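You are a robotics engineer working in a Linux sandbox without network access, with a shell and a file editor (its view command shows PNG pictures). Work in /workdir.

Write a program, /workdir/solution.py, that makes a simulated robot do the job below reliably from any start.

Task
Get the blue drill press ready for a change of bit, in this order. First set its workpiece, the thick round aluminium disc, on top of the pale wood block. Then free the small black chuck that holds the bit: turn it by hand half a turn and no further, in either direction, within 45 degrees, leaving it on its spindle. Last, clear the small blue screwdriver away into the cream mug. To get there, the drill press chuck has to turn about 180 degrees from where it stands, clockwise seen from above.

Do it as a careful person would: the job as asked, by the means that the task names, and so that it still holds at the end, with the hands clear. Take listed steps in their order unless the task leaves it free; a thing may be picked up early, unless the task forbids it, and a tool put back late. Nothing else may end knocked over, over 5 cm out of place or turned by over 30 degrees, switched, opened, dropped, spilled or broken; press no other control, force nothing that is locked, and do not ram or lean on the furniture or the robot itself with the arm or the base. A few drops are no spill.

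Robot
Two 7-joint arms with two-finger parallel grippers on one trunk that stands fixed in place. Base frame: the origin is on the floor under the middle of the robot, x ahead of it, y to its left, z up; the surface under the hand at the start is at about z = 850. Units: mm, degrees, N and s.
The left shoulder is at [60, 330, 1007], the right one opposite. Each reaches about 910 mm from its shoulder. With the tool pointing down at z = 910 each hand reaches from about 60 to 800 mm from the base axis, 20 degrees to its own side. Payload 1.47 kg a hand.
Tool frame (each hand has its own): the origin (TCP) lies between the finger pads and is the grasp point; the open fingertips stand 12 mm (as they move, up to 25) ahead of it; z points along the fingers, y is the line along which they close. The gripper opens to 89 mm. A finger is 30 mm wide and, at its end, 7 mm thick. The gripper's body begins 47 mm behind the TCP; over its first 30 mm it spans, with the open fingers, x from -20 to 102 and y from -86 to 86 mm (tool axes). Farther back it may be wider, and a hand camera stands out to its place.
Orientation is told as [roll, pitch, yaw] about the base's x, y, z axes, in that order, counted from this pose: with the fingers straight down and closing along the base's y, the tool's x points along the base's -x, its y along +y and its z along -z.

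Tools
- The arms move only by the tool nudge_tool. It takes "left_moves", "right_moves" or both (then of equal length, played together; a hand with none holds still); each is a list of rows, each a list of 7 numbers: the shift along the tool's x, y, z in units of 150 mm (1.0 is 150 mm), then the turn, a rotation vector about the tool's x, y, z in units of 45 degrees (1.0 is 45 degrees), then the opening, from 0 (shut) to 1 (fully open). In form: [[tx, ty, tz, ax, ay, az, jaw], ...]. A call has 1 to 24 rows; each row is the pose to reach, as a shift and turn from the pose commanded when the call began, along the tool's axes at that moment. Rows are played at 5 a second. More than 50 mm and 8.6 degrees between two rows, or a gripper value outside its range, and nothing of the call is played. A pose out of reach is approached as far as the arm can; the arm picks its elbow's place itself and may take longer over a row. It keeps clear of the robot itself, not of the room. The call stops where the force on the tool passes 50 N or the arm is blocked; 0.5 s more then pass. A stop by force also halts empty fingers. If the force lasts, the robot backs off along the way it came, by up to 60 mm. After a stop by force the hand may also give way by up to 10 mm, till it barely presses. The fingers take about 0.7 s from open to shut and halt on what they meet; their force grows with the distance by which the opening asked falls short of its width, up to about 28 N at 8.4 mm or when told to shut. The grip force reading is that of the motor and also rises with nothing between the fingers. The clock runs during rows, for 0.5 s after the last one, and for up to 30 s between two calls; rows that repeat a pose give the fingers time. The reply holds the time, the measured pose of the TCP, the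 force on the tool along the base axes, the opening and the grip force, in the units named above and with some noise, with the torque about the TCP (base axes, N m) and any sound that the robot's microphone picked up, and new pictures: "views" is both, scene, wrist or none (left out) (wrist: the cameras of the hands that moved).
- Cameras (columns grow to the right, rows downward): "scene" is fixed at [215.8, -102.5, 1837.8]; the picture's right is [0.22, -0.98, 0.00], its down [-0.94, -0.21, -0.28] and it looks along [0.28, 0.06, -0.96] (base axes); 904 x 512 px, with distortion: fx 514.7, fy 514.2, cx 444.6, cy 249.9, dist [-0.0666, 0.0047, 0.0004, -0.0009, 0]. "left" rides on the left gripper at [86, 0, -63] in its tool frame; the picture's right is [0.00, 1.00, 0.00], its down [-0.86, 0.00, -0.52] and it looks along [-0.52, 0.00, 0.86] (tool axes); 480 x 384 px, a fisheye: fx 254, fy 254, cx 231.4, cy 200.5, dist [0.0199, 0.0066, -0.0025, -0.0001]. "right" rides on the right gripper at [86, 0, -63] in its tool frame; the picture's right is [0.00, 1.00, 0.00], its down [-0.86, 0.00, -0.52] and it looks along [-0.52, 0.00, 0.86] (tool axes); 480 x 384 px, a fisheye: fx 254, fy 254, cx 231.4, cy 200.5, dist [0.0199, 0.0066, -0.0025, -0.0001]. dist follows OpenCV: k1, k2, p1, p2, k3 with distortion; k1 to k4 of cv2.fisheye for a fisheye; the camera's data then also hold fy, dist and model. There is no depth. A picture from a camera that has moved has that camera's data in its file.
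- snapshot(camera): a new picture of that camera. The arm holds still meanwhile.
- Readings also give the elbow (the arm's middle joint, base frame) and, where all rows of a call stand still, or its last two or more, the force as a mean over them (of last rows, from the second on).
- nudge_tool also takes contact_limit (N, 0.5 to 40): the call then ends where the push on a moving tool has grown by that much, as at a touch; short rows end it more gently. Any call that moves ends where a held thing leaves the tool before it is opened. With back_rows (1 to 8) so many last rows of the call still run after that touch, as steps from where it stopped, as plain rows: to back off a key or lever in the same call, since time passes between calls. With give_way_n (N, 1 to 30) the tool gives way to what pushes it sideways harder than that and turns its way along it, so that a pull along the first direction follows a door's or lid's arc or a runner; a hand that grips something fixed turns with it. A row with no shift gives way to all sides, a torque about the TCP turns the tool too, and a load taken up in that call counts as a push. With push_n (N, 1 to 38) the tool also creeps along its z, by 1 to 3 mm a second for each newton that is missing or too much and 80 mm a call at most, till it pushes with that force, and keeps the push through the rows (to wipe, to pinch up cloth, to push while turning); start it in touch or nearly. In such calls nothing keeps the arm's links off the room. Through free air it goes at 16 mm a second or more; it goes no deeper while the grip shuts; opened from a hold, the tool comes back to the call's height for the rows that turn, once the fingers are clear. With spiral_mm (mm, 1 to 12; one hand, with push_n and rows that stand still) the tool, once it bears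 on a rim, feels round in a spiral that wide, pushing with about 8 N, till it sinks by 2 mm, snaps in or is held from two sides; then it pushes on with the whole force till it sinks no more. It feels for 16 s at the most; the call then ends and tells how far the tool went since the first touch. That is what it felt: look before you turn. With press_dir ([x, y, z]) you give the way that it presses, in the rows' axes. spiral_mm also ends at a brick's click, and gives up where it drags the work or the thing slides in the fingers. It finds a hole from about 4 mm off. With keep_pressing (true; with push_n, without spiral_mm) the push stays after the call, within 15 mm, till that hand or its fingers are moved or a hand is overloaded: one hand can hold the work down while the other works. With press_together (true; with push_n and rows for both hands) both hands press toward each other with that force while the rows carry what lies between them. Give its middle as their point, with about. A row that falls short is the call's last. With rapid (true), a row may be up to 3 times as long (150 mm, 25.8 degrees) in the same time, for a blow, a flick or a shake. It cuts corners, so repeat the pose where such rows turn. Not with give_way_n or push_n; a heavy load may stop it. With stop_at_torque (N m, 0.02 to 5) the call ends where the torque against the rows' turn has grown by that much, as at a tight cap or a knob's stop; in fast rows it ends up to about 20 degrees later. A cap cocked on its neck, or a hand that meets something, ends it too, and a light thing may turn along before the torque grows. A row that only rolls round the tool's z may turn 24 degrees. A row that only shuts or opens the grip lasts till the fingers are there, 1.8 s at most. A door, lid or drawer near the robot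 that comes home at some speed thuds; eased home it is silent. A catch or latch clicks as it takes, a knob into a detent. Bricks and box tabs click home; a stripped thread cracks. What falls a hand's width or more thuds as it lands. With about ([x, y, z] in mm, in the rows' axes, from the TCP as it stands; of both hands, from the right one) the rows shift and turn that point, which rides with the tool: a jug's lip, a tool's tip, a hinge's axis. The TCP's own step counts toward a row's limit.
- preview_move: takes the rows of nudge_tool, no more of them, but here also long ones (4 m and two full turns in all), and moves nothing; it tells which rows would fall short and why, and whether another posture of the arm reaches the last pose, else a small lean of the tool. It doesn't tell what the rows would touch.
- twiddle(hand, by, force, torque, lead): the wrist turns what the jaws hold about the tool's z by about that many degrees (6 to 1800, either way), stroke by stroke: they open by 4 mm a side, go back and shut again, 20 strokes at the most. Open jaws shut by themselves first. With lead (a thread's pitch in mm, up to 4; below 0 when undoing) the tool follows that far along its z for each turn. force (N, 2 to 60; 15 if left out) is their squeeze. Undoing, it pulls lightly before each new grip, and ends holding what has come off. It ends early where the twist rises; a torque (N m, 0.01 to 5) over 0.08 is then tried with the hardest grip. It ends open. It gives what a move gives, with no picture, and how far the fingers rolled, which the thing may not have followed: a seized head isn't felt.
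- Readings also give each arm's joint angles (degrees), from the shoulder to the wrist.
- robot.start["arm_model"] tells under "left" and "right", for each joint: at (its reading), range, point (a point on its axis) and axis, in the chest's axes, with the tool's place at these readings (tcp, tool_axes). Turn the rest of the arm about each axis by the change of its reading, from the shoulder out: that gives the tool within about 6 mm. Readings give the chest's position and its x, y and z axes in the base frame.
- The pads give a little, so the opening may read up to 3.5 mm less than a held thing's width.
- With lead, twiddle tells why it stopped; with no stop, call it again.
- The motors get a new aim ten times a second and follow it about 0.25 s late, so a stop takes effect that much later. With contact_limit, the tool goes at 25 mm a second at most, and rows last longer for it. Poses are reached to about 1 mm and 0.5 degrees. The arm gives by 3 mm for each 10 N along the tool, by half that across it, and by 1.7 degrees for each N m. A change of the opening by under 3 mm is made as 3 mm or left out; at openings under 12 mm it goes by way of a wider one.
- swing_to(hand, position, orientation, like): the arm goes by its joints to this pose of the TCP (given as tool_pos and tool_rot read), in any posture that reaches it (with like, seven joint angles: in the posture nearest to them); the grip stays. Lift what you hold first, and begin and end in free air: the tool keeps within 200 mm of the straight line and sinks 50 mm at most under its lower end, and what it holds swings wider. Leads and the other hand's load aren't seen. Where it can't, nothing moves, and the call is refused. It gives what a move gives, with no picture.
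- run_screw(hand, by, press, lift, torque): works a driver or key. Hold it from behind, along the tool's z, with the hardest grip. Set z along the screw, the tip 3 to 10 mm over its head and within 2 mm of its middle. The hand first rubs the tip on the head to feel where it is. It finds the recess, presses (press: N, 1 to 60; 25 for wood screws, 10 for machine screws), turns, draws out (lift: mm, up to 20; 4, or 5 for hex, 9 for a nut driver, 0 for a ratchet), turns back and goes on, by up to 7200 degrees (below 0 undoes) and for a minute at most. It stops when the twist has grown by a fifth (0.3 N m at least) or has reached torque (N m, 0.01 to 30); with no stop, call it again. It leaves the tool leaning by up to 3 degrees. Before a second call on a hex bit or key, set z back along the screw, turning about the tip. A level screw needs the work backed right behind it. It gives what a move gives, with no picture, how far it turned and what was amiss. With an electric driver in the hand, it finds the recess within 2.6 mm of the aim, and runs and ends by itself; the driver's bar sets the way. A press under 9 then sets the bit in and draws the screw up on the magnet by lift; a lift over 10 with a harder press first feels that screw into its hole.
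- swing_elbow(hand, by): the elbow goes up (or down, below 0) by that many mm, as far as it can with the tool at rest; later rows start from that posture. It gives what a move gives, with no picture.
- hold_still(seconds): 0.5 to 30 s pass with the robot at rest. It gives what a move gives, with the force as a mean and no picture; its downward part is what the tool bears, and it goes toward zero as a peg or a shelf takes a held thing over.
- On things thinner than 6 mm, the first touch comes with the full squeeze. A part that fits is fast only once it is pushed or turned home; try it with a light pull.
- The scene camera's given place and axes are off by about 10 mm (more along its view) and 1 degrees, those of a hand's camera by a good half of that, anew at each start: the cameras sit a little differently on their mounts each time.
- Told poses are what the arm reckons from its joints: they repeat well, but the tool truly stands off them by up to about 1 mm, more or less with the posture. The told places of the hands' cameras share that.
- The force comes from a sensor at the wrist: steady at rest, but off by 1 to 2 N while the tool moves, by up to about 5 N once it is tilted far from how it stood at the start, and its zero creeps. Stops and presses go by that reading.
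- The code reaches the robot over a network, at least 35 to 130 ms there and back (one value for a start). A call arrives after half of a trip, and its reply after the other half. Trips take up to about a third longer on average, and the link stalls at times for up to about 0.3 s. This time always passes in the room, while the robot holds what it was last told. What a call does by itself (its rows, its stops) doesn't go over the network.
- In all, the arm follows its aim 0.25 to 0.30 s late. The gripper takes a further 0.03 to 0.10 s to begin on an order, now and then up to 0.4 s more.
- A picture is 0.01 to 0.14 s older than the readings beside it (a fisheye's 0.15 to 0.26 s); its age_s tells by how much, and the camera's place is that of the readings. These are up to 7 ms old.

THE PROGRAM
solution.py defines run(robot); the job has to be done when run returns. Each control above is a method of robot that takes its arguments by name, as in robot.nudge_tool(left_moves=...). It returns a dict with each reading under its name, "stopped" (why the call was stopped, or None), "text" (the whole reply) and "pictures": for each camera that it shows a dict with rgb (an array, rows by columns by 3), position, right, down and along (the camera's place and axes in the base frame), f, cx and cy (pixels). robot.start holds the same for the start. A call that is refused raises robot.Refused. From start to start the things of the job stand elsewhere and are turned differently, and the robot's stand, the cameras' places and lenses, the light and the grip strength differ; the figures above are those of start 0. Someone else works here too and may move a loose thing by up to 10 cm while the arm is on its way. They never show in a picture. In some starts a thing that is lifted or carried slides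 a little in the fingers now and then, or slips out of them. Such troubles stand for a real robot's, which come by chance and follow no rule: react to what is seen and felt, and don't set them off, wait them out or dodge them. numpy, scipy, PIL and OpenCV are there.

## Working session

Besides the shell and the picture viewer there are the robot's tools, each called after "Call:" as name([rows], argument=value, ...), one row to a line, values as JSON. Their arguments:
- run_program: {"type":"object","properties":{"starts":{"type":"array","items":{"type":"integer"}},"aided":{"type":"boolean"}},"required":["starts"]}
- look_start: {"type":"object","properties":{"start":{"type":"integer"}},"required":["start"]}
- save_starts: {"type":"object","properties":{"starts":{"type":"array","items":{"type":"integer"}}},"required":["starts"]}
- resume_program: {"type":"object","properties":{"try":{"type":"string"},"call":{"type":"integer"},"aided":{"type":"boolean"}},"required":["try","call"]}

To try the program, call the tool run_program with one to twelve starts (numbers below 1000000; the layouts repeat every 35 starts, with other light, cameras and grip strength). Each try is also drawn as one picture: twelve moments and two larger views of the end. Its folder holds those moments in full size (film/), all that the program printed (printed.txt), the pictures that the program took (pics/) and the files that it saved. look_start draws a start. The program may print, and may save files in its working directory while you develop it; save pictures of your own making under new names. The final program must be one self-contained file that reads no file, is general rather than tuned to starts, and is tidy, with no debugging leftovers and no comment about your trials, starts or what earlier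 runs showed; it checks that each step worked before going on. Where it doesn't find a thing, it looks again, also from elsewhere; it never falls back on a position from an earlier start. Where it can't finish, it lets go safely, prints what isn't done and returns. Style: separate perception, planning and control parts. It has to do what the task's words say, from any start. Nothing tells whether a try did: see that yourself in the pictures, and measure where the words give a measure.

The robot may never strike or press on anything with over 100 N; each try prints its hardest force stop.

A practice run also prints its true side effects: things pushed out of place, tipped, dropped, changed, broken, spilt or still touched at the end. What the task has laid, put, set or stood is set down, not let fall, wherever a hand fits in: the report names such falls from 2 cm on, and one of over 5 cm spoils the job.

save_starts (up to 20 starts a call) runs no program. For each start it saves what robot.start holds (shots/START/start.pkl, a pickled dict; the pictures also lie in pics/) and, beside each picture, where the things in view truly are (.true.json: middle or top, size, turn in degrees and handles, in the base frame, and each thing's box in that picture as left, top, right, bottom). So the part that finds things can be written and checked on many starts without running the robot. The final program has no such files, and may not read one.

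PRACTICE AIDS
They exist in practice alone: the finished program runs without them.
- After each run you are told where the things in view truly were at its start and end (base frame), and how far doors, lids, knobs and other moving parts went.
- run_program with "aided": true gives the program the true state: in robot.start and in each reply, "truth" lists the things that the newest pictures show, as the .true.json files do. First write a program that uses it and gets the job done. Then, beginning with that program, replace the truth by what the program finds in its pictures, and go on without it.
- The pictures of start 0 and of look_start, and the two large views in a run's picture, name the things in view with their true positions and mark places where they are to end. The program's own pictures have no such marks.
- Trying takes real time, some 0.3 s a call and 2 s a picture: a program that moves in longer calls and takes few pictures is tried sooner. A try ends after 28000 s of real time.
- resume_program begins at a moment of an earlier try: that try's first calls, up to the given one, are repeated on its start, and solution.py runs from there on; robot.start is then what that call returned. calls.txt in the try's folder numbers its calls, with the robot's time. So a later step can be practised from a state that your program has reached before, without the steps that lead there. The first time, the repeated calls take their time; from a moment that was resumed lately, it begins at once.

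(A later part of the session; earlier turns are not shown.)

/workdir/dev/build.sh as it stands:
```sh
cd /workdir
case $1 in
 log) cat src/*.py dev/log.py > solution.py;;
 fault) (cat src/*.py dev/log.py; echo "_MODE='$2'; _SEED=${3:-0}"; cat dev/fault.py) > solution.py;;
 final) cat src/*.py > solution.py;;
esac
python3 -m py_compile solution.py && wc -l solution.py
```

```bash
cd /workdir && cat src/60_control.py
```

```text
# ======================================================================================================================
# Control
# ======================================================================================================================

ROW_SHIFT, ROW_TURN, MAX_ROWS = 150.0, 45.0, 24


class PostureMissed(Trouble):
    def __init__(self, words, joints):
        super().__init__(words)
        self.joints = joints


class Body:
    """The robot's controls and its latest readings."""

    def __init__(self, robot):
        self.robot, self.readings = robot, dict(robot.start)
        self.arms = {hand: Arm(robot.start, hand) for hand in HANDS}
        self.jaws = {hand: min(1.0, self.opening(hand) / FULL_OPENING) for hand in HANDS}
        self.aims, self.at_rest = {}, True
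        self.fresh_pictures = dict(robot.start["pictures"])

    def pose(self, hand):
        angles = self.readings[f"{hand}_tool_rot"]
        axes = Rotation.from_euler("xyz", angles, degrees=True).as_matrix() @ FINGERS_DOWN
        return frame(self.readings[f"{hand}_tool_pos"], axes)

    def aim(self, hand):
        """The pose last commanded, which rows count from; a load can hold the tool a little off it."""
        aim = self.aims.get(hand, self.pose(hand))
        distance, angle = gap_between(aim, self.pose(hand))
        return aim if distance < 10 and angle < 4 else self.pose(hand)

    def joints(self, hand):
        return np.array(self.readings[f"{hand}_joint angles"], float)

    def opening(self, hand):
        return self.readings[f"{hand}_opening"]

    def _call(self, control, **arguments):
        try:
            reply = getattr(self.robot, control)(**arguments)
        except self.robot.Refused as refusal:
            raise Trouble(f"{control} was refused: {refusal}") from refusal
        self.readings.update(reply)
        self.at_rest, self.fresh_pictures = control in ("hold_still", "snapshot"), {}
        return reply

    def settle(self):
        if not self.at_rest:
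            self._call("hold_still", seconds=0.5)

    def picture(self, camera):
        self.settle()
        return self.fresh_pictures.pop(camera, None) or self._call("snapshot", camera=camera)["pictures"][camera]

    def set_jaw(self, hand, opening):
        """Opens or shuts the fingers, and tells the opening that they come to."""
        jaw = float(np.clip(opening / FULL_OPENING, 0, 1))
        if jaw != self.jaws[hand]:
            self.jaws[hand] = jaw
            self._call("nudge_tool", **{f"{hand}_moves": [[0, 0, 0, 0, 0, 0, jaw]] * 2})
        return self.opening(hand)

    def glide(self, hand, poses, step=20.0, angle=6.0, touch=None, twist=None):
        """Takes the tool through poses along straight lines; tells why it stopped early, if it did."""
        remaining = sampled([self.aim(hand), *poses], step, angle)
        limits = {name: value for name, value in (("contact_limit", touch), ("stop_at_torque", twist)) if value}
        while remaining:
            batch, remaining = remaining[:MAX_ROWS], remaining[MAX_ROWS:]
            rows = [[*(pose[:3, 3] / ROW_SHIFT).tolist(), *(turn_vector(pose[:3, :3]) / ROW_TURN).tolist(), self.jaws[hand]]
                    for pose in inverse(self.aim(hand)) @ batch]
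            stopped = self._call("nudge_tool", **{f"{hand}_moves": rows}, **limits)["stopped"]
            self.aims[hand] = self.pose(hand) if stopped else batch[-1]
            if stopped:
                return stopped
        return None

    def reach(self, hand, poses, **manner):
        """A glide that has to arrive."""
        stopped = self.glide(hand, poses, **manner)
        distance, angle = gap_between(self.pose(hand), poses[-1])
        if distance > 5 or angle > 4:
            raise Trouble(f"the {hand} hand fell {distance:.0f} mm and {angle:.0f} degrees short ({stopped})")

    def swing(self, hand, postures):
        """Takes the arm through postures, in pieces short enough for it to keep to the straight joint motion."""
        arm = self.arms[hand]
        for before, after in zip(postures, postures[1:]):
            count = int(np.ceil(np.abs(after - before).max() / 45))
            for joints in np.linspace(before, after, count + 1)[1:]:
                pose = arm.poses(joints)[0]
                with warnings.catch_warnings(action="ignore"):
                    angles = Rotation.from_matrix(pose[:3, :3] @ FINGERS_DOWN).as_euler("xyz", degrees=True)
                try:
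                    stopped = self._call("swing_to", hand=hand, position=pose[:3, 3].tolist(),
                                         orientation=angles.tolist(), like=joints.tolist())["stopped"]
                except Trouble as refusal:
                    stopped = refusal
                self.aims[hand] = self.pose(hand) if stopped else pose
                if stopped or norm(arm.all_balls(self.joints(hand))[0] - arm.all_balls(joints)[0]).max() > 40:
                    raise PostureMissed(f"the {hand} arm did not take a posture ({stopped})", joints)
```

```bash
cd /workdir && bash dev/build.sh final && cat src/10_geometry.py src/20_shapes.py src/30_robot_model.py
```

```text
2007 solution.py
"""Gets a drill press ready for a change of bit.

Sets the aluminium disc on the wood block, turns the chuck half a turn clockwise and puts the screwdriver into the
mug. The parts: geometry and shapes, perception, planning, control, the job. Units are mm, degrees and N.
"""
import functools
import itertools
import warnings
from dataclasses import dataclass, field, replace

import cv2
import numpy as np
from scipy import ndimage
from scipy.optimize import least_squares
from scipy.sparse.csgraph import dijkstra
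from scipy.spatial.transform import Rotation

# ======================================================================================================================
# Geometry
# ======================================================================================================================

HANDS = ("left", "right")
EX, EY, EZ = np.eye(3)
FINGERS_DOWN = np.diag([-1.0, 1.0, -1.0])


class Trouble(Exception):
    """A step did not go as planned."""


def norm(v):
    return np.linalg.norm(v, axis=-1)


def dot(a, b):
    return (a * b).sum(axis=-1)


def unit(v):
    return v / (norm(v)[..., None] + 1e-12)


def turn(vector):
    """The rotation matrix of a rotation vector in degrees."""
    return Rotation.from_rotvec(np.array(vector, float), degrees=True).as_matrix()


def turn_vector(matrix):
    return Rotation.from_matrix(matrix).as_rotvec(degrees=True)


def frame(position=(0, 0, 0), rotation=np.eye(3)):
    pose = np.eye(4)
    pose[:3, :3], pose[:3, 3] = rotation, position
    return pose


def upright(position, yaw=0.0):
    return frame(position, turn(EZ * yaw))


def yaw_of(pose):
    return np.degrees(np.arctan2(pose[1, 0], pose[0, 0]))


def closing_yaw(tool):
    """The direction, seen from above, of the line along which the fingers close."""
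    return np.degrees(np.arctan2(tool[1, 1], tool[0, 1]))


def wrapped(angle, period=360.0):
    return (angle + period / 2) % period - period / 2


def shifted(pose, by):
    return frame(by) @ pose


def swung(pose, pivot, vector):
    """A pose turned about a pivot by a rotation vector."""
    return frame(pivot, turn(vector)) @ shifted(pose, -pivot)


def moved(pose, points):
    return points @ pose[:3, :3].T + pose[:3, 3]


def moved_balls(pose, balls):
    return np.column_stack([moved(pose, balls[:, :3]), balls[:, 3]])


def riding(poses, points):
    """The same points moved with each of many poses; further columns, such as radii, are left out."""
    return points[:, :3] @ poses[:, :3, :3].transpose(0, 2, 1) + poses[:, None, :3, 3]


def inverse(pose):
    return np.linalg.inv(pose)


def leaning(heading, tilt, spin=0.0):
    """Tool axes with the fingers leaning from straight down towards a heading; with no spin the camera trails."""
    return turn(EZ * heading) @ turn(-EY * tilt) @ FINGERS_DOWN @ turn(EZ * spin)


def gap_between(a, b):
    """Distance and angle between two poses."""
    return norm(a[:3, 3] - b[:3, 3]), norm(turn_vector(a[:3, :3].T @ b[:3, :3]))


def sampled(poses, step, angle):
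    """The poses after the first along straight lines through the given ones, at most a step and an angle apart."""
    samples = []
    for a, b in zip(poses, poses[1:]):
        spin = turn_vector(a[:3, :3].T @ b[:3, :3])
        count = max(1, int(np.ceil(max(norm(b[:3, 3] - a[:3, 3]) / step, norm(spin) / angle))))
        for share in np.arange(1, count + 1) / count:
            samples.append(frame(a[:3, 3] + share * (b[:3, 3] - a[:3, 3]), a[:3, :3] @ turn(share * spin)))
    return samples


# ======================================================================================================================
# Shapes of the things
# ======================================================================================================================

BENCH_Z = 850.0


class Box:
    """A box with rounded edges between two corners."""

    def __init__(self, low, high, rounding=0.0, colour=None):
        self.low, self.high = np.array(low, float), np.array(high, float)
        self.centre, self.core = (self.low + self.high) / 2, (self.high - self.low) / 2 - rounding
        self.rounding, self.colour = rounding, colour

    def distance(self, points):
        out = np.abs(points - self.centre) - self.core
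        return norm(np.maximum(out, 0)) + np.minimum(out.max(axis=-1), 0) - self.rounding

    def outline(self, eye, step):
        """Points on the edges that the eye can make out, and the normals there, outward and across the sight."""
        points, normals = [np.zeros((0, 3))], [np.zeros((0, 3))]
        eye = eye - self.centre
        for (i, j, k), a, b in itertools.product(((0, 1, 2), (1, 2, 0), (2, 0, 1)), (-1, 1), (-1, 1)):
            corner = np.zeros(3)
            corner[j], corner[k] = a * self.core[j], b * self.core[k]
            sight = eye - corner
            if shows(self, a * sight[j] > self.rounding, b * sight[k] > self.rounding):
                normal = unit(np.cross(np.eye(3)[i], sight))
                normal *= np.copysign(1, a * normal[j] + b * normal[k])
                along = spread(2 * self.core[i], step)[:, None] * 2 - 1
                points.append(self.centre + corner + normal * self.rounding + along * self.core[i] * np.eye(3)[i])
                normals.append(np.tile(normal, (len(along), 1)))
        return np.concatenate(points), np.concatenate(normals)


class Rod:
    """A cylinder or cone between two points; with a wall it is a cup, open at its end."""

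    def __init__(self, start, end, radius, end_radius=None, colour=None, wall=None, floor=0.0):
        self.start, self.end = np.array(start, float), np.array(end, float)
        self.radii = (radius, end_radius or radius)
        self.axis, self.length = unit(self.end - self.start), norm(self.end - self.start)
        self.colour, self.wall, self.floor = colour, wall, floor
        reach = max(self.radii) * np.sqrt(1 - self.axis ** 2)
        self.low, self.high = np.minimum(self.start, self.end) - reach, np.maximum(self.start, self.end) + reach

    def distance(self, points):
        offset = points - self.start
        along = offset @ self.axis
        radial = np.sqrt(np.maximum((offset * offset).sum(axis=-1) - along ** 2, 0))
        side = radial - np.interp(along, (0, self.length), self.radii)
        if self.wall:
            side = np.maximum(side, np.minimum(-side - self.wall, along - self.floor))
        cap = np.abs(along - self.length / 2) - self.length / 2
        return np.hypot(np.maximum(side, 0), np.maximum(cap, 0)) + np.minimum(np.maximum(side, cap), 0)

    def outline(self, eye, step):
        """Points on both flanks and round both rims, and the normals there, outward and across the sight."""
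        u = unit(np.cross(self.axis, eye - self.start))
        v = np.cross(u, self.axis)
        sine = min(0.9, self.radii[0] / abs((eye - self.start) @ v))
        share = spread(self.length, step)[:, None]
        points, normals = [], []
        for side in (-1, 1):
            normal = side * u * np.sqrt(1 - sine ** 2) + v * sine
            points.append(self.start + share * self.length * self.axis + normal * np.interp(share, (0, 1), self.radii))
            normals.append(np.tile(normal, (len(share), 1)))
        for centre, radius, out in ((self.start, self.radii[0], -self.axis), (self.end, self.radii[1], self.axis)):
            angles = 2 * np.pi * spread(2 * np.pi * radius, step)[:, None]
            radial = u * np.cos(angles) + v * np.sin(angles)
            sight = eye - centre - radius * radial
            facing, normal = dot(sight, radial) > 0, unit(np.cross(np.cross(self.axis, radial), sight))
            inset = facing[:, None] * self.wall if self.wall and centre is self.end else 0
            seen = shows(self, facing, sight @ out > 0)
            points.append((centre + (radius - inset) * radial)[seen])
            normals.append((normal * np.copysign(1, dot(normal, radial + out))[:, None])[seen])
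        return np.concatenate(points), np.concatenate(normals)


def shows(solid, one_face_seen, other_face_seen):
    """A painted solid is told by its silhouette, any other by each edge in sight."""
    return one_face_seen | other_face_seen if solid.colour == "any" else one_face_seen != other_face_seen


def spread(length, step):
    count = max(2, round(length / step))
    return (np.arange(count) + 0.5) / count


@dataclass(eq=False)
class Thing:
    name: str
    solids: tuple
    pose: np.ndarray = field(default_factory=frame)

    def at(self, pose):
        return replace(self, pose=pose)

    @property
    def position(self):
        return self.pose[:3, 3]

    def distance(self, points, limit=60.0):
        """Signed distance of points from the thing, cut off at a limit."""
        local = moved(inverse(self.pose), points)
        low = np.min([solid.low for solid in self.solids], axis=0) - limit
        high = np.max([solid.high for solid in self.solids], axis=0) + limit
        near = ((local > low) & (local < high)).all(axis=-1)
        result = np.full(near.shape, limit)
        if near.any():
            local = local[near]
            result[near] = np.minimum(np.min([solid.distance(local) for solid in self.solids], axis=0), limit)
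        return result


PRESS_TABLE = 35.0
CHUCK_TOP, CHUCK_WIDTH, CHUCK_FLAT = 167.0, 22.0, 30.0
DISC_WIDTH, DISC_HEIGHT = 52.0, 24.0
BLOCK_SIZE = np.array([160.0, 60.0, 43.0])
MUG_RADIUS, MUG_HEIGHT, MUG_WALL, MUG_FLOOR = 39.0, 95.0, 4.0, 8.0
HANDLE_LENGTH, HANDLE_WIDTH, SHAFT_LENGTH = 69.0, 11.0, 51.0
DRIVER_TIP = EX * (HANDLE_LENGTH / 2 + SHAFT_LENGTH)

# The origin of the press is on the bench under its spindle, with x towards the column.
PRESS = Thing("drill press", (
    Box((-80, -85, 0), (160, 85, PRESS_TABLE), 6, "teal"),
    Box((-40, -42, 250), (160, 42, 345), 10, "teal"),
    Rod((0, 0, 135), (0, 0, CHUCK_TOP), 6.5, 11, "black"),
    Rod((-88, -75, 190), (-148, -75, 190), 13, colour="red"),
    Rod((0, 0, CHUCK_TOP), (0, 0, 250), 11),
    Rod((0, 0, 84), (0, 0, 135), 2),
    Rod((-15, 0, 190), (-15, -79, 190), 5),
    Rod((-15, -75, 190), (-88, -75, 190), 5),
    Rod((-40, 0, 293), (-60, 0, 293), 9),
    Rod((130, 0, 35), (130, 0, 250), 15),
    Rod((115, 0, 345), (115, 0, 480), 45),
    Box((-72, -38, 30), (72, -33, 38)),
    Box((-72, 33, 30), (72, 38, 38)),
    Box((-72, -38, 30), (-67, 38, 38)),
    Box((67, -38, 30), (72, 38, 38)),
    Box((-55, -100, 0), (-30, 100, 20)),
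    Box((110, -100, 0), (135, 100, 20)),
))
# Spaces in the press's frame that the arms keep out of: behind and above it, and, before they have looked, wherever
# things may stand.
BACKDROP = Thing("backdrop", (Box((130, -1500, 0), (600, 1500, 1200)), Box((40, -1500, 440), (600, 1500, 1200))))
UNSEEN = Thing("unseen", (Box((-380, -600, 0), (300, 900, 110)), Box((-50, -600, 0), (300, 900, 330))))
DISC = Thing("disc", (Rod(-EZ * DISC_HEIGHT / 2, EZ * DISC_HEIGHT / 2, DISC_WIDTH / 2, colour="any"),))
BLOCK = Thing("block", (Box(BLOCK_SIZE * (-0.5, -0.5, 0), BLOCK_SIZE * (0.5, 0.5, 1), 1, "any"),))
# The mug's handle is on its x side.
MUG = Thing("mug", (
    Rod((0, 0, 0), (0, 0, MUG_HEIGHT), MUG_RADIUS, colour="any", wall=MUG_WALL, floor=MUG_FLOOR),
    Box((37, -7, 22), (77, 7, 88), 6),
))
# The screwdriver's origin is the middle of its handle, with x towards the tip.
DRIVER = Thing("screwdriver", (
    Rod(-EX * HANDLE_LENGTH / 2, EX * HANDLE_LENGTH / 2, HANDLE_WIDTH / 2, colour="blue"),
    Rod(EX * HANDLE_LENGTH / 2, DRIVER_TIP, 1.5),
))
# Where its handle may stand out of the mug, in the mug's frame.
DRIVER_IN_MUG = Thing("stowed screwdriver", (Rod((0, 0, MUG_HEIGHT), (0, 0, 130), 55),))

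SHAPES = {thing.name: thing for thing in (DISC, BLOCK, MUG, DRIVER)}

# Balls (x, y, z, radius) that fill the things which are carried.
NO_LOAD = np.zeros((0, 4))
FILLING = {
    DISC.name: np.array([(15 * np.cos(a), 15 * np.sin(a), 0, 10) for a in np.arange(8) * np.pi / 4]),
    DRIVER.name: np.array([(x, 0, 0, 4.5 if x < 30 else 1.5) for x in np.linspace(-28, DRIVER_TIP[0] - 2, 12)]),
}


# ======================================================================================================================
# The robot's body
# ======================================================================================================================

FULL_OPENING = 88.8
FINGER_WIDTH = 30.0
SHOULDER_LEAN_BACK = 68.0
CAMERA_AT = np.array([86.0, 0.0, -63.0])
CAMERA_ALONG = unit(np.array([-0.515, 0.0, 0.857]))


def fingertip_ahead(opening):
    """How far the fingertips stand ahead of the TCP: they ride on links of 55 mm."""
    return np.sqrt(55.0 ** 2 - (opening / 2 - 8.9) ** 2) - 30.0


def finger_balls(opening):
    """Balls (x, y, z, radius) in the tool frame that fill the two pads and their backs."""
    half, tip = opening / 2, fingertip_ahead(opening)
    balls = [(x, half + 3.5, tip - back, 3.5) for x in (-12, 0, 12) for back in (3, 13, 24, 35)]
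    balls += [(x, half + 8, tip - back, 6) for x in (-7, 7) for back in (15, 28)]
    return np.array(balls + [(x, -y, z, r) for x, y, z, r in balls])


def palm_balls(opening):
    """Balls in the tool frame that fill the rest of the hand: links, body, camera, bracket and wrist flange."""
    half, tip, share = opening / 2, fingertip_ahead(opening), opening / FULL_OPENING
    root = np.array([half + 11, tip - 46])
    knuckle = np.array([49 + 29 * share, -46 - 24 * share])
    side = [(0, *root, 14), (0, *(root + knuckle) / 2, 10), (0, *knuckle, 10), (0, *(root + [20, -76]) / 2, 13),
            (0, 28, -74, 27), (0, 20, -105, 33), (0, 14, -135, 38), (-47, 8, -87, 14), (-47, 8, -108, 14)]
    side += [(x, y, -57, 10) for x in (-12, 15) for y in (14, 41)]
    middle = [(0, 0, -74, 27), (90, 0, -81, 22), (69, 0, -97, 9), (54, 0, -107, 9), (40, 0, -116, 9)]
    middle += [(0, 0, z, 41) for z in (-165, -195, -225, -255)]
    return np.array(side + [(x, -y, z, r) for x, y, z, r in side] + middle)


HAND_HULL = np.array([(0, 30, -10, 35), (0, -30, -10, 35), (0, 40, -70, 48), (0, -40, -70, 48), (90, 0, -81, 24),
                      (-15, 0, -105, 52), (0, 0, -150, 45)], float)


class Arm:
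    """Kinematics of one arm, for many postures at once, and balls that fill its links."""

    def __init__(self, start, hand):
        model, chest = start["arm_model"][hand], np.array(start["chest axes"], float).T
        to_base = frame(start["chest position"], Rotation.from_matrix(chest).as_matrix())
        self.hand = hand
        self.zero = np.array(model["at"], float)
        self.low, self.high = np.array(model["range"], float).T
        self.low[1] = max(self.low[1], -SHOULDER_LEAN_BACK)
        self.points = moved(to_base, np.array(model["point"], float))
        self.axes = unit(np.array(model["axis"], float) @ to_base[:3, :3].T)
        self.tool = to_base @ frame(model["tcp"], Rotation.from_matrix(np.array(model["tool_axes"]).T).as_matrix())
        self.crosses = np.array([np.cross(axis, np.eye(3)).T for axis in self.axes])
        self.link_of_ball, self.balls = self._fill_links()

    def _fill_links(self):
        shoulder, _, upper, elbow, wrist, _, flange = self.points
        along = self.axes[4] * np.sign(self.axes[4] @ (wrist - elbow))
        down, across = self.tool[:3, 2], self.axes[5]
        head = flange + down * (down @ (wrist - flange))
        balls = [(1, shoulder + (upper - shoulder) * share, 68) for share in (0.3, 0.6, 0.9)]
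        balls += [(3, elbow + self.axes[3] * side, 58) for side in (-30, 30)]
        balls += [(3, wrist - along * back, 52) for back in (340, 290, 240, 190)]
        bow = across if self.hand == "left" else -across
        balls += [(4, wrist - along * back + bow * side, 44) for back, side in ((145, 15), (100, 45), (50, 62), (0, 58))]
        balls += [(5, wrist + across * side, 40) for side in (-20, 20)] + [(5, (wrist + head) / 2, 48)]
        return np.array([link for link, _, _ in balls]), np.array([[*centre, r] for _, centre, r in balls])

    def links(self, joints):
        """How each link has moved from the model's posture: (postures, 7, 4, 4)."""
        angles = np.radians(np.atleast_2d(joints) - self.zero)[..., None, None]
        steps = np.tile(np.eye(4), (len(angles), 7, 1, 1))
        steps[..., :3, :3] += np.sin(angles) * self.crosses + (1 - np.cos(angles)) * (self.crosses @ self.crosses)
        steps[..., :3, 3] = self.points - (steps[..., :3, :3] @ self.points[..., None])[..., 0]
        for joint in range(1, 7):
            steps[:, joint] = steps[:, joint - 1] @ steps[:, joint]
        return steps

    def poses(self, joints):
        return self.links(joints)[:, 6] @ self.tool

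    def link_balls(self, joints):
        links = self.links(joints)[:, self.link_of_ball]
        centres = (links[..., :3, :3] @ self.balls[:, :3, None])[..., 0] + links[..., :3, 3]
        return centres, self.balls[:, 3]

    def all_balls(self, joints):
        """The links and a coarse hull of the hand."""
        centres, radii = self.link_balls(joints)
        hull = riding(self.poses(joints), HAND_HULL)
        return np.concatenate([centres, hull], axis=1), np.concatenate([radii, HAND_HULL[:, 3]])

    def _jacobian(self, joints):
        links = self.links(joints)
        poses = links[:, 6] @ self.tool
        axes = (links[..., :3, :3] @ self.axes[..., None])[..., 0]
        points = (links[..., :3, :3] @ self.points[..., None])[..., 0] + links[..., :3, 3]
        columns = np.concatenate([np.cross(axes, poses[:, None, :3, 3] - points), 200 * axes], axis=-1)
        return poses, columns.transpose(0, 2, 1)

    def solve(self, targets, joints, rounds):
        """Least joint motion from the given postures to the target poses; also tells which arrived."""
        joints = np.array(joints, float)
        for remaining in range(rounds, -1, -1):
            poses, jacobian = self._jacobian(joints)
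            spin = Rotation.from_matrix(targets[:, :3, :3] @ poses[:, :3, :3].transpose(0, 2, 1)).as_rotvec()
            error = np.concatenate([targets[:, :3, 3] - poses[:, :3, 3], 200 * spin], axis=-1)
            if not remaining or norm(error).max() < 0.3:
                return joints, norm(error) < 1.5
            back = jacobian.transpose(0, 2, 1)
            step = np.degrees(back @ np.linalg.solve(jacobian @ back + 50 * np.eye(6), error[..., None]))[..., 0]
            step *= np.minimum(1, 25 / (np.abs(step).max(axis=1, keepdims=True) + 1e-9))
            joints = np.clip(joints + step, self.low + 3, self.high - 3)

    def ease(self, joints):
        """How far the postures are from a stretched or folded one, in mm of tool motion per radian."""
        return np.linalg.svd(self._jacobian(joints)[1], compute_uv=False)[:, -1]

    def room(self, joints):
        """Degrees to the nearest joint limit."""
        return np.minimum(joints - self.low, self.high - joints).min(axis=-1)
```

```bash
cd /workdir && sed -n 1,290p src/40_perception.py
```

```text
# ======================================================================================================================
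# Perception
# ======================================================================================================================

# A tint is log brightness, log red over green and log blue over green, each counted from the wood of the bench.
USUAL_BENCH = np.array([4.72, 0.2, -0.35])
PAINTS = {  # tint and its spread
    "teal": ((-0.15, -0.42, 0.45), (0.7, 0.18, 0.18)),
    "red": ((-0.8, 1.35, 0.1), (0.8, 0.5, 0.4)),
    "black": ((-1.6, -0.2, 0.3), (0.7, 0.5, 0.5)),
    "blue": ((-0.5, -0.7, 1.1), (0.9, 0.45, 0.33)),
    "cream": ((0.35, -0.11, 0.14), (0.55, 0.12, 0.14)),
    "pale wood": ((0.25, -0.04, -0.02), (0.45, 0.12, 0.12)),
    "aluminium": ((0.05, -0.08, 0.22), (0.6, 0.13, 0.13)),
}
CAMERAS = (*HANDS, "scene")
FISHEYE_FIELD = np.radians(61)


def likeness(tints, paint):
    middle, spread_of = np.array(paint, np.float32)
    return np.exp(-0.5 * (((tints - middle) / spread_of) ** 2).sum(axis=-1))


def mean_of_seen(values, axis, least=1):
    """The mean of the values that are not NaN; with fewer than the least count, the missing ones count as zero."""
    return np.nansum(values, axis=axis) / np.maximum(np.isfinite(values).sum(axis=axis), least)


def looked_up(image, pixels):
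    rows = np.resize(pixels.astype(np.float32), (pixels.size // 2048 + 1, 1024, 2))
    values = cv2.remap(image, rows, None, cv2.INTER_LINEAR, borderValue=(np.nan,) * 3)
    return values.reshape(-1, image.shape[2])[:pixels.size // 2].reshape(*pixels.shape[:-1], image.shape[2])


@dataclass(eq=False)
class Camera:
    """What is learnt about a camera: how it sits off its told mount (shift, turn), and its colour cast."""
    doubt: np.ndarray
    mount: np.ndarray = field(default_factory=lambda: np.zeros(6))
    bench: np.ndarray = field(default_factory=USUAL_BENCH.copy)


class View:
    """A picture as tints, NaN where the robot hides the room."""

    def __init__(self, camera, picture, robot_balls):
        axes = np.column_stack([picture[name] for name in ("right", "down", "along")])
        self.camera, self.told = camera, frame(picture["position"], Rotation.from_matrix(axes).as_matrix())
        self.focal = np.array([picture["f"], picture.get("fy", picture["f"])])
        self.centre = np.array([picture["cx"], picture["cy"]])
        self.bend, self.fisheye = np.array(picture.get("dist", np.zeros(5))), picture.get("model") == "fisheye"
        logs = np.log(cv2.GaussianBlur(picture["rgb"].astype(np.float32), (0, 0), 0.7) + 6)
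        self.image = np.dstack([logs.mean(axis=2), logs[..., 0] - logs[..., 1], logs[..., 2] - logs[..., 1]])
        self.image[self._covered(robot_balls)] = np.nan

    @property
    def pose(self):
        return self.told @ frame(self.camera.mount[:3], turn(self.camera.mount[3:]))

    @property
    def eye(self):
        return self.pose[:3, 3]

    def pixel_size(self, points):
        return norm(points - self.eye) / self.focal[0]

    def project(self, points, field_angle=FISHEYE_FIELD):
        x, y, z = np.moveaxis(moved(inverse(self.pose), points), -1, 0)
        k, off_axis = self.bend, np.hypot(x, y) + 1e-9
        angle = np.arctan2(off_axis, z)
        if self.fisheye:
            scale = angle * np.polyval([*k[3::-1], 1], angle ** 2) / off_axis
            u, v = x * scale, y * scale
        else:
            x, y = x / np.maximum(z, 1), y / np.maximum(z, 1)
            r2 = x * x + y * y
            scale = np.polyval([k[4], k[1], k[0], 1], r2) + 2 * (k[2] * y + k[3] * x)
            u, v = x * scale + k[3] * r2, y * scale + k[2] * r2
        return np.where(angle[..., None] < field_angle, np.stack([u, v], axis=-1) * self.focal + self.centre, -1e4)

    def tints(self, points):
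        return looked_up(self.image, self.project(points)) - self.camera.bench.astype(np.float32)

    def edge_image(self):
        edges = edge_field(cv2.GaussianBlur(self.image, (5, 5), 1) * EDGE_WEIGHTS * 1.5)
        return np.dstack([edges.real, edges.imag]).astype(np.float32)

    def edge_strength(self, points, normals):
        """From 1, where a plain edge runs across the normal, to -1, where one runs along it."""
        pixels, middle = self.project(points), points.mean(axis=(0, 1))
        across = unit(self.project(middle + normals, 3.0) - self.project(middle, 3.0))
        doubled = (across[:, 1] + 1j * across[:, 0]) ** 2
        return dot(looked_up(self.edge_image, pixels), np.column_stack([doubled.real, doubled.imag]))

    def _covered(self, balls):
        mask = np.zeros(self.image.shape[:2], np.uint8)
        ring = np.linspace(0, 2 * np.pi, 12, endpoint=False)[:, None]
        for *centre, radius in balls:
            sight = centre - self.eye
            if norm(sight) > radius + 5 and sight @ self.pose[:3, 2] > 0.2 * norm(sight):
                u = unit(np.cross(sight, self.pose[:3, 0]))
                rim = (u * np.cos(ring) + np.cross(unit(sight), u) * np.sin(ring)) / np.sqrt(1 - (radius / norm(sight)) ** 2)
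                pixels = self.project(centre + rim * radius, np.radians(120 if self.fisheye else 75))
                if (pixels > -1e4).all():
                    cv2.fillConvexPoly(mask, pixels.round().astype(np.int32), 1)
        return mask > 0

    def in_sight(self, points, things):
        """Which points no thing stands in front of."""
        rays = points[:, None] + unit(self.eye - points)[:, None] * (2.5 + np.arange(45) ** 1.55)[:, None]
        short_of_eye = norm(rays - points[:, None]) < norm(self.eye - points)[:, None]
        clear = np.ones(len(points), bool)
        for thing in things:
            clear &= ~((thing.distance(rays, 1.0) < -0.3) & short_of_eye).any(axis=1)
        return clear


# ---- Fitting shapes to the edges in pictures ----

EDGE_WEIGHTS = np.array([1.0, 2.0, 2.0], np.float32)
FAINT_EDGE = 0.07


@dataclass
class Edges:
    """A thing's outline in one view: how far, in pixels, the picture's edges lie off it, and how plain they are."""
    view: View
    thing: Thing
    points: np.ndarray
    normals: np.ndarray
    offsets: np.ndarray
    plainness: np.ndarray

    @property
    def slack(self):
        return np.hypot(0.7, 0.5 / self.view.pixel_size(self.points))

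    @property
    def matches(self):
        return (np.abs(self.offsets) < 2 * self.slack) * self.plainness


def outline(view, thing, things):
    """The points of a thing's outline that no thing hides from the view, their normals and their solids' colours."""
    eye, step = moved(inverse(thing.pose), view.eye), max(2.0, 3.5 * view.pixel_size(thing.position))
    parts = [(solid.colour, *solid.outline(eye, step)) for solid in thing.solids if solid.colour]
    colours = np.concatenate([[colour] * len(points) for colour, points, _ in parts])
    points = moved(thing.pose, np.concatenate([part[1] for part in parts]))
    normals = np.concatenate([part[2] for part in parts]) @ thing.pose[:3, :3].T
    seen = view.in_sight(points, things)
    return points[seen], normals[seen], colours[seen]


def find_edges(view, thing, things, reach):
    """Looks across the outline for the nearest plain edge, up to a reach in mm."""
    points, normals, colours = outline(view, thing, things)
    half = int(np.clip(reach / view.pixel_size(thing.position), 3, 30))
    steps = np.arange(-half - 3, half + 4)
    tints = view.tints(points[:, None] + (normals * view.pixel_size(points)[:, None])[:, None] * steps[:, None])
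    seen = np.isfinite(tints[:, half:half + 7]).all(axis=(1, 2))
    points, normals, colours, tints = points[seen], normals[seen], colours[seen], tints[seen]

    change = np.nan_to_num(norm((tints[:, 3:-1] - tints[:, 1:-3]) * EDGE_WEIGHTS))
    before, here, after = change[:, :-2], change[:, 1:-1], change[:, 2:]
    plainness = (here >= np.maximum(before, after)) * here ** 2 / (here ** 2 + FAINT_EDGE ** 2)
    for colour in set(colours) & set(PAINTS):
        alike = np.nan_to_num(likeness(tints[colours == colour], PAINTS[colour]), nan=0.5)
        plainness[colours == colour] *= np.clip(2 * (alike[:, 1:-5] - alike[:, 5:-1]), 0, 1)
    best = np.arange(len(points)), (plainness * np.exp(-(steps[3:-3] / half) ** 2)).argmax(axis=1)
    fraction = (after - before)[best] / (2 * (2 * here - before - after)[best] + 1e-6)
    return Edges(view, thing, points, normals, best[1] - half + np.clip(fraction, -0.5, 0.5), plainness[best])


def fit(things, views, others, reaches, cameras=(), doubt=(10, 10, 0.05, 0.01, 0.01, 10)):
    """Moves things, and the mounts of the given cameras, until the outlines lie on the edges in the views."""
    things, cameras = list(things), list(cameras)
    firmness = np.concatenate([doubt] * len(things) + [camera.doubt for camera in cameras]) ** -2.0
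    state = np.concatenate([np.zeros(6 * len(things))] + [camera.mount for camera in cameras])
    for reach in reaches:
        rows, offsets, slacks, weights, spans = [], [], [], [], []
        for (index, thing), view in itertools.product(enumerate(things), views):
            edges = find_edges(view, thing, things + others, reach)
            pixel, axes = view.pixel_size(edges.points), view.pose[:3, :3]
            slopes = np.zeros((len(pixel), len(things) + len(cameras), 6))
            slopes[:, index] = np.hstack([edges.normals, np.radians(np.cross(edges.points - thing.position, edges.normals))])
            if view.camera in cameras:
                lever = np.radians(np.cross(edges.points - view.eye, edges.normals))
                slopes[:, len(things) + cameras.index(view.camera)] = -np.hstack([edges.normals @ axes, lever @ axes])
            rows.append(slopes.reshape(len(pixel), len(state)) / pixel[:, None])
            offsets.append(edges.offsets)
            slacks.append(edges.slack)
            weights.append(edges.plainness / edges.slack ** 2 / 4)
            spans.append(np.maximum(reach / pixel / 3, edges.slack))
        rows, offsets, slacks, weights, spans = map(np.concatenate, (rows, offsets, slacks, weights, spans))
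        step = np.zeros(len(state))
        for narrowing in (2, 1, 1, 0.5, 0.5):
            trusted = rows.T * weights / (1 + ((offsets - rows @ step) / np.maximum(spans * narrowing, slacks)) ** 2)
            step = np.linalg.solve(trusted @ rows + np.diag(firmness), trusted @ offsets - firmness * state)
        state += step
        for index, (thing, change) in enumerate(zip(things, step.reshape(-1, 6))):
            things[index] = thing.at(frame(thing.position + change[:3], turn(change[3:]) @ thing.pose[:3, :3]))
        for camera, mount in zip(cameras, state.reshape(-1, 6)[len(things):]):
            camera.mount = mount.copy()
    return things


# ---- Searching ----

def grid(*ranges):
    return np.stack(np.meshgrid(*ranges, indexing="ij"), axis=-1)


def search_press(views, around, reach, step):
    """The pose of the press that puts its painted parts on their colours best, and how well, from 0 to 1."""
    table = grid((-65, -20, 25), (-70, -50, 50, 70), [PRESS_TABLE - 3]).reshape(-1, 3)
    head = grid((-25, 20, 70), (-28, 28), (265, 330)).reshape(-1, 3)
    handle = grid((-138, -118, -98), [-75], [190]).reshape(-1, 3)
    beside = np.array([(-105, y, 0) for y in (-60, 0, 60)] + [(x, y, 0) for x in (-70, 10) for y in (-110, 110)])
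    places = grid(*(np.arange(-span, span + 1, step) for span in reach), [0]).reshape(-1, 3) + around
    best = (0.0, None)
    for yaw in np.arange(-24, 25, np.clip(step / 2, 3, 8)):
        def painted(points, colour):
            points = places[:, None] + moved(upright((0, 0, 0), yaw), points)
            return mean_of_seen(np.hstack([likeness(view.tints(points), PAINTS[colour]) for view in views]), 1, 3)

        score = (painted(table, "teal") + painted(head, "teal") + painted(handle, "red") - painted(beside, "teal")) / 3
        if score.max() > best[0]:
            best = (score.max(), upright(places[score.argmax()], yaw))
    return best


@dataclass
class Rest:
    """A way in which a loose thing lies on a level support, and the face by which it shows from above.

    A faint one is easily mistaken, and counts only where it shows at length in the hands' views."""
    shape: Thing
    pose: np.ndarray
    face_height: float
    paint: tuple
    least_score: float
    yaws: range = range(1)
    plain: bool = False
    faint: bool = False


RESTS = (
    Rest(BLOCK, frame(), BLOCK_SIZE[2] - 1, PAINTS["pale wood"], 0.36, range(0, 180, 5)),
    Rest(MUG, frame(), MUG_HEIGHT - 1, PAINTS["cream"], 0.28),
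    Rest(DISC, frame(EZ * DISC_HEIGHT / 2), DISC_HEIGHT - 1, PAINTS["aluminium"], 0.36, plain=True),
    Rest(DISC, frame(EZ * DISC_WIDTH / 2, turn(EY * 90)), 43, PAINTS["aluminium"], 0.2, range(0, 180, 15), faint=True),
    Rest(DRIVER, frame(EZ * HANDLE_WIDTH / 2), HANDLE_WIDTH / 2, PAINTS["blue"], 0.28, range(0, 180, 10)),
)
CELL = 2.0


def edge_field(image):
    """Edges as complex numbers: their length tells how plain, their angle is twice the edge's direction."""
    across, along = np.gradient(image, axis=(0, 1))
    tensor = ((across + 1j * along) ** 2).sum(axis=-1)
    return tensor * (1 / (np.abs(tensor) + (FAINT_EDGE / 2) ** 2))


def correlated(image, kernel):
    return cv2.filter2D(image.astype(np.float32), -1, kernel.astype(np.float32), borderType=cv2.BORDER_CONSTANT)


def search_plane(rest, views, centre, reach):
    """Likely places of a thing that rests at the centre's height, with scores, the best first.

    The views are laid on the plane of its face and compared with the face's edges and paint."""
    cells = centre + grid(*(np.arange(-span, span, CELL) for span in reach), [rest.face_height])[:, :, 0]
    edges, alike = [], []
    for view in views:
        tints = view.tints(cells)
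        tints[unit(view.eye - cells)[..., 2] < 0.25] = np.nan
        edges.append(edge_field(tints * EDGE_WEIGHTS))
        alike.append(likeness(tints, rest.paint))
    edges, roughness, alike = (mean_of_seen(np.array(maps), 0) for maps in (edges, np.abs(edges), alike))
    patch = grid(*[np.arange(-45, 46) * CELL] * 2, [rest.face_height])[:, :, 0]
    scores = []
    for yaw in rest.yaws:
        local = moved(inverse(upright((0, 0, 0), yaw) @ rest.pose), patch)
        face = np.clip(0.5 - rest.shape.solids[0].distance(local) / CELL, 0, 1)
        border = edge_field(ndimage.gaussian_filter(face, 0.6)[..., None] / 8)
        on_edges = (correlated(edges.real, border.real) + correlated(edges.imag, border.imag)) / np.abs(border).sum()
        scores.append(np.maximum(on_edges, 0) * correlated(alike, face) / face.sum())
    best, yaws = np.max(scores, axis=0), np.array(rest.yaws)[np.argmax(scores, axis=0)]
```

```bash
cd /workdir && sed -n 290,560p src/40_perception.py
```

```text
    best, yaws = np.max(scores, axis=0), np.array(rest.yaws)[np.argmax(scores, axis=0)]
    if rest.plain:
        best *= np.minimum(1, 1.25 - ndimage.uniform_filter(roughness, 11))
    peaks = (best == ndimage.maximum_filter(best, 15)) & (best > rest.least_score)
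    found = [(score, rest.shape.at(upright(cell - EZ * rest.face_height, yaw) @ rest.pose))
             for score, cell, yaw in zip(best[peaks], cells[peaks], yaws[peaks])]
    return sorted(found, key=lambda pair: -pair[0])


def search_shifts(thing, views, others):
    """Level shifts of a thing by up to about 100 mm, with how much speaks for its outline there, the best first."""
    fine, tiles = grid(*[np.arange(-20, 21, 2.5)] * 2, [0])[:, :, 0], np.arange(-2, 3) * 42.5
    evidence = np.zeros((len(tiles), len(fine), len(tiles), len(fine)))
    for view, (i, x), (j, y) in itertools.product(views, enumerate(tiles), enumerate(tiles)):
        there = thing.at(shifted(thing.pose, (x, y, 0)))
        points, normals, _ = (part[::2] for part in outline(view, there, [there] + others))
        evidence[i, :, j] += np.nansum(view.edge_strength(points + fine[:, :, None], normals) - 0.2, axis=-1)
    evidence = evidence.reshape(len(tiles) * len(fine), -1)
    peaks = np.argwhere((evidence == ndimage.maximum_filter(evidence, 9)) & (evidence > 0))
    found = [(evidence[i, j], thing.at(shifted(thing.pose, (2.5 * i - 105, 2.5 * j - 105, 0)))) for i, j in peaks]
    return sorted(found, key=lambda pair: -pair[0])


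def align(view, things):
    """Shifts a camera's mount roughly to where the outlines of things at known places show best."""
    shifts = grid(*[np.arange(-60, 61, 2.0)] * 2, [0])[:, :, 0]
    outlines = [outline(view, thing, things) for thing in things]
    evidence = sum(np.nansum(view.edge_strength(points + shifts[:, :, None], normals), axis=-1) for points, normals, _ in outlines)
    view.camera.mount[:3] -= shifts.reshape(-1, 3)[evidence.argmax()] @ view.told[:3, :3]


def shaft_plainness(driver, views, others):
    """How plainly a thin line runs on from the handle where the shaft should be."""
    shaft = grid(np.linspace(HANDLE_LENGTH / 2 + 8, DRIVER_TIP[0] - 6, 12), [0], [0]).reshape(-1, 3)
    shaft, total = moved(driver.pose, shaft), 0.0
    for view in views:
        across = unit(np.cross(driver.pose[:3, 0], view.eye - shaft[6]))
        flank = 2 + 1.5 * view.pixel_size(shaft[6])
        offsets = grid(np.linspace(-2, 2, 9), (-flank, 0, flank)).sum(axis=-1)
        tints = view.tints(shaft[:, None, None] + offsets[..., None] * across)
        tints = tints[np.isfinite(tints).all(axis=(1, 2, 3)) & view.in_sight(shaft, others)]
        if len(tints) > 5:
            left, right = (np.median(tints[:, :, 1] - tints[:, :, side], axis=0) * EDGE_WEIGHTS for side in (0, 2))
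            total += np.sqrt(np.maximum(dot(left, right), 0)).max()
    return total


def handle_plainness(mug, views, others):
    """How plainly the loop of the mug's handle stands out from what lies to both sides of it."""
    angles = np.radians(np.linspace(-60, 70, 10))[:, None]
    loop = moved(mug.pose, EX * (39 + 33 * np.cos(angles)) + EZ * (55 + 27 * np.sin(angles)))
    along = (EZ * np.cos(angles) - EX * np.sin(angles)) @ mug.pose[:3, :3].T
    contrasts = []
    for view in views:
        across = unit(np.cross(along, view.eye - loop)) * 11
        on, left, right = (view.tints(loop + by) for by in (0, across, -across))
        contrast = np.sqrt(np.clip(dot((on - left) * EDGE_WEIGHTS, (on - right) * EDGE_WEIGHTS), 0, 0.1))
        contrasts.append(np.where(view.in_sight(loop, others), contrast * likeness(on, PAINTS["cream"]), np.nan))
    return mean_of_seen(np.array(contrasts), None, 10)


def chamfer_gleam(disc, view):
    """How much the near side of the disc's upper rim outshines both face and flank; only its top face is chamfered."""
    towards = unit((view.eye - disc.position) * (1, 1, 0))
    radial = turn(EZ * np.linspace(-70, 70, 20)[:, None]) @ towards
    profile = [(18, 0), (23.5, 0), (24.3, 0.8), (25.2, 1.7), (26, 2.5), (26, 3.5), (26, 8)]
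    points = np.array([disc.position + radial * radius + EZ * (DISC_HEIGHT / 2 - down) for radius, down in profile])
    light = view.tints(points)[..., 0]
    gleam = np.nan_to_num(light[1:-1].max(axis=0) - light[[0, -1]].max(axis=0))
    return np.sort(gleam)[-5:].mean()


def pointed_right(driver, views, others, margin=0.0):
    """The screwdriver turned end for end if its shaft shows more plainly that way, by a margin."""
    turned = driver.at(driver.pose @ upright((0, 0, 0), 180))
    return turned if shaft_plainness(turned, views, others) > shaft_plainness(driver, views, others) + margin else driver


def turned_right(thing, views, others):
    """Settles what the outline leaves open: which way the screwdriver points, and where the mug's handle is."""
    if thing.name == DRIVER.name:
        return pointed_right(thing, views, others)
    if thing.name == MUG.name:
        return max((thing.at(upright(thing.position, yaw)) for yaw in range(0, 360, 8)),
                   key=lambda mug: handle_plainness(mug, views, others + [replace(thing, solids=thing.solids[:1])]))
    return thing


def handle_in_mug(mug, views):
    """How well the views show the screwdriver's handle where it would be with the tip in the mug, from 0 to 1."""
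    spots = grid(*[np.arange(-32, 33, 4)] * 2, [0]).reshape(-1, 3)
    spots = mug.position + spots[norm(spots) < 33]
    tips, mouths = spots[::3, None] + EZ * MUG_FLOOR, spots[None] + EZ * MUG_HEIGHT
    handles = tips[:, :, None] + unit(mouths - tips)[:, :, None] * (SHAFT_LENGTH + np.linspace(35, 64, 6))[:, None]
    alike = np.concatenate([likeness(view.tints(handles), PAINTS["blue"]) for view in views], axis=-1)
    return mean_of_seen(alike, -1, 5).max()


class Clutter:
    """Whatever else stands on the bench: space that is dark in all views, or, low down, unlike the bench in all."""
    CELL = 8.0

    def __init__(self, views, press, known):
        self.corner = press.position + (-320, -240, 6)
        cells = self.corner + grid(range(62), range(112), range(44)) * self.CELL
        seen = dark = strange = 0
        for view in views:
            tints = view.tints(cells)
            seen += np.isfinite(tints[..., 0])
            dark += (tints[..., 0] < -0.6) & (norm(tints[..., 1:] - PAINTS["black"][0][1:]) < 0.27)
            strange += norm(tints[..., 1:]) > 0.2
        filled = (dark >= 3) & (dark >= 0.8 * seen)
        filled[..., :2] |= ((strange >= 2) & (strange >= 0.8 * seen))[..., :2]
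        for thing in known:
            filled[filled] = thing.distance(cells[filled]) > 25
        labels = ndimage.label(filled, np.ones((3, 3, 3)))[0]
        filled &= np.bincount(labels.ravel())[labels] > np.where(np.arange(44) < 2, 1, 25)
        filled = np.maximum.accumulate(filled[..., ::-1], axis=2)[..., ::-1]
        self.gaps = (ndimage.distance_transform_edt(~filled) - 1) * self.CELL

    def distance(self, points):
        places = (points - self.corner) / self.CELL
        inside = np.clip(places, 0, np.array(self.gaps.shape) - 1)
        gaps = ndimage.map_coordinates(self.gaps, np.moveaxis(inside, -1, 0), order=1)
        return np.where((places == inside).all(axis=-1), gaps, np.hypot(np.maximum(gaps, 0), norm(places - inside) * self.CELL))


# ---- Keeping track ----

@dataclass
class Sighting:
    """A thing as fitted to some views: the length of its outline in sight, in points, and the share found there."""
    thing: Thing
    points: int
    match: float

    @property
    def in_view(self):
        return self.points >= 16

    @property
    def sure(self):
        return self.in_view and self.match > 0.6

    @property
    def gone(self):
        return self.in_view and self.match < 0.4


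def sighting(guess, views, others, reaches=(8, 4, 2, 2)):
    thing, = fit([guess], views, others, reaches, doubt=(10, 10, 0.4, 0.01, 0.01, 10))
    matches = np.concatenate([find_edges(view, thing, [thing] + others, 2).matches for view in views])
    level = shifted(thing.pose, EZ * (guess.position[2] - thing.position[2]))
    return Sighting(thing.at(level), len(matches), mean_of_seen(matches, 0))


class Scene:
    """Where the things are, as the cameras tell. For a lost thing, it keeps the place to begin looking at."""

    def __init__(self, body):
        self.body = body
        self.cameras = {name: Camera(np.repeat((5, 0.6), 3) * (2 if name == "scene" else 1)) for name in CAMERAS}
        self.press, self.clutter = None, None
        self.things, self.lost = {}, {}
        self.driver_stowed = False

    def view(self, camera, load=NO_LOAD):
        picture = self.body.picture(camera)
        balls = [load + (0, 0, 0, 5)]
        for hand, arm in self.body.arms.items():
            centres, radii = arm.link_balls(self.body.joints(hand))
            own = np.concatenate([finger_balls(self.body.opening(hand)), palm_balls(self.body.opening(hand))])
            balls += [np.column_stack([centres[0], radii + 10]), moved_balls(self.body.pose(hand), own) + (0, 0, 0, 4)]
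        return View(self.cameras[camera], picture, np.concatenate(balls))

    def others(self, name):
        return [self.press] + [thing for thing in self.things.values() if thing.name != name]

    def spot_press(self, views):
        """Finds the press roughly, by its colours, anywhere within the arms' reach."""
        score, pose = search_press(views, np.array([750, 0, BENCH_Z]), (300, 450), 15)
        self.press = PRESS.at(pose) if score > 0.5 else None

    def take_stock(self, hand_views, overview):
        """Measures the cameras and all things together, in the hands' views from several sides and the scene camera's."""
        views, cameras = [*hand_views, overview], self.cameras.values()
        bench = moved(self.press.pose, grid(range(-300, -100, 15), range(-200, 400, 15), [0]).reshape(-1, 3))
        for camera in cameras:
            tints = np.concatenate([view.tints(bench) for view in views if view.camera is camera])
            camera.mount = np.zeros(6)
            if np.isfinite(tints[:, 0]).sum() > 100:
                camera.bench = camera.bench + np.nanmedian(tints, axis=0)
        pose = search_press(hand_views, self.press.position, (48, 48), 6)[1]
        self.press, = fit([PRESS.at(pose)], hand_views, [], (35, 25, 15, 8, 5, 3), cameras)
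        if not sighting(self.press, hand_views, [], ()).sure:
            self.press = None
            raise Trouble("the drill press does not show clearly")
        self.things, self.lost = {}, {rest.shape.name: None for rest in RESTS}
        self.search(hand_views)
        align(overview, self.others(None))
        self.search(views)
        if self.lost:
            raise Trouble(f"no {' and no '.join(self.lost)} is seen")
        self.press, *things = fit(self.others(None), views, [], (12, 8, 5, 3, 3), cameras)
        self.things = {thing.name: thing for thing in things}
        self.clutter = Clutter(views, self.press, [self.press, *things])

    def update(self, views, target=None):
        """Checks the things against new views, the target closely, and searches for those that are lost."""
        for name in list(self.things):
            self._follow(name, views, name == target)
        if target == DRIVER.name and target not in self.lost:
            self._note(pointed_right(self.things[target], views, self.others(target), 0.12))
        if DRIVER.name in self.lost and MUG.name in self.things and handle_in_mug(self.things[MUG.name], views) > 0.5:
            self.things.pop(DRIVER.name, None)
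            del self.lost[DRIVER.name]
            self.driver_stowed = True
        self.search(views)

    def search(self, views):
        for name in list(self.lost):
            self._search(name, views)

    def _follow(self, name, views, closely):
        known, others = self.things[name], self.others(name)
        there = sighting(known, views, others)
        if closely or there.gone:
            shifts = search_shifts(known, views, others)
            stayed = max((evidence for evidence, thing in shifts if norm(thing.position - known.position) < 8), default=0)
            rival, guess = shifts[0] if shifts else (0, known)
            seen = sighting(guess, views, others) if rival > 1.4 * stayed + 8 else there
            if seen.sure and (not there.sure or seen.match > there.match + 0.08):
                self._note(seen.thing)
            elif there.sure or there.in_view and not there.gone and stayed > 0.7 * rival:
                self._note(there.thing if there.sure else known)
            elif there.in_view:
                self.lost[name] = known.position

    def _note(self, thing):
        self.things[thing.name] = thing
        self.lost.pop(thing.name, None)

    def _search(self, name, views):
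        """Searches round the place where the thing stood, or else the whole bench, on all that may bear it."""
        known, others, candidates = self.things.get(name), self.others(name), []
        centre, reach = (known.position, (200, 200)) if known else (self.press.position + (-110, 120, 0), (320, 470))
        supports = [(self.press, PRESS_TABLE), (self.things.get(BLOCK.name), BLOCK_SIZE[2])]
        supports = [(thing, height) for thing, height in supports if thing and thing.name != name]
        for rest, level in itertools.product(RESTS, [0] + [height for _, height in supports]):
            telling = [view for view in views if view.fisheye or not rest.faint]
            if rest.shape.name == name and telling:
                for score, guess in search_plane(rest, telling, np.array([*centre[:2], BENCH_Z + level]), reach):
                    under = np.array([[*guess.position[:2], BENCH_Z + 15]])
                    if level == max([0] + [height for thing, height in supports if thing.distance(under)[0] < 0]):
                        candidates.append((score, guess, telling, rest.faint))
        for _, guess, telling, faint in sorted(candidates, key=lambda candidate: -candidate[0])[:8]:
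            seen = sighting(guess, telling, others)
            if seen.sure and (not faint or seen.points >= 100 and seen.match > 0.72):
                self._note(turned_right(seen.thing, views, others))
                return

    def disc_is_on_block(self):
        x, y, z = moved(inverse(self.things[BLOCK.name].pose), self.things[DISC.name].position)
        return abs(x) < BLOCK_SIZE[0] / 2 - DISC_WIDTH / 2 and abs(y) < 12 and abs(z - BLOCK_SIZE[2] - DISC_HEIGHT / 2) < 6
```

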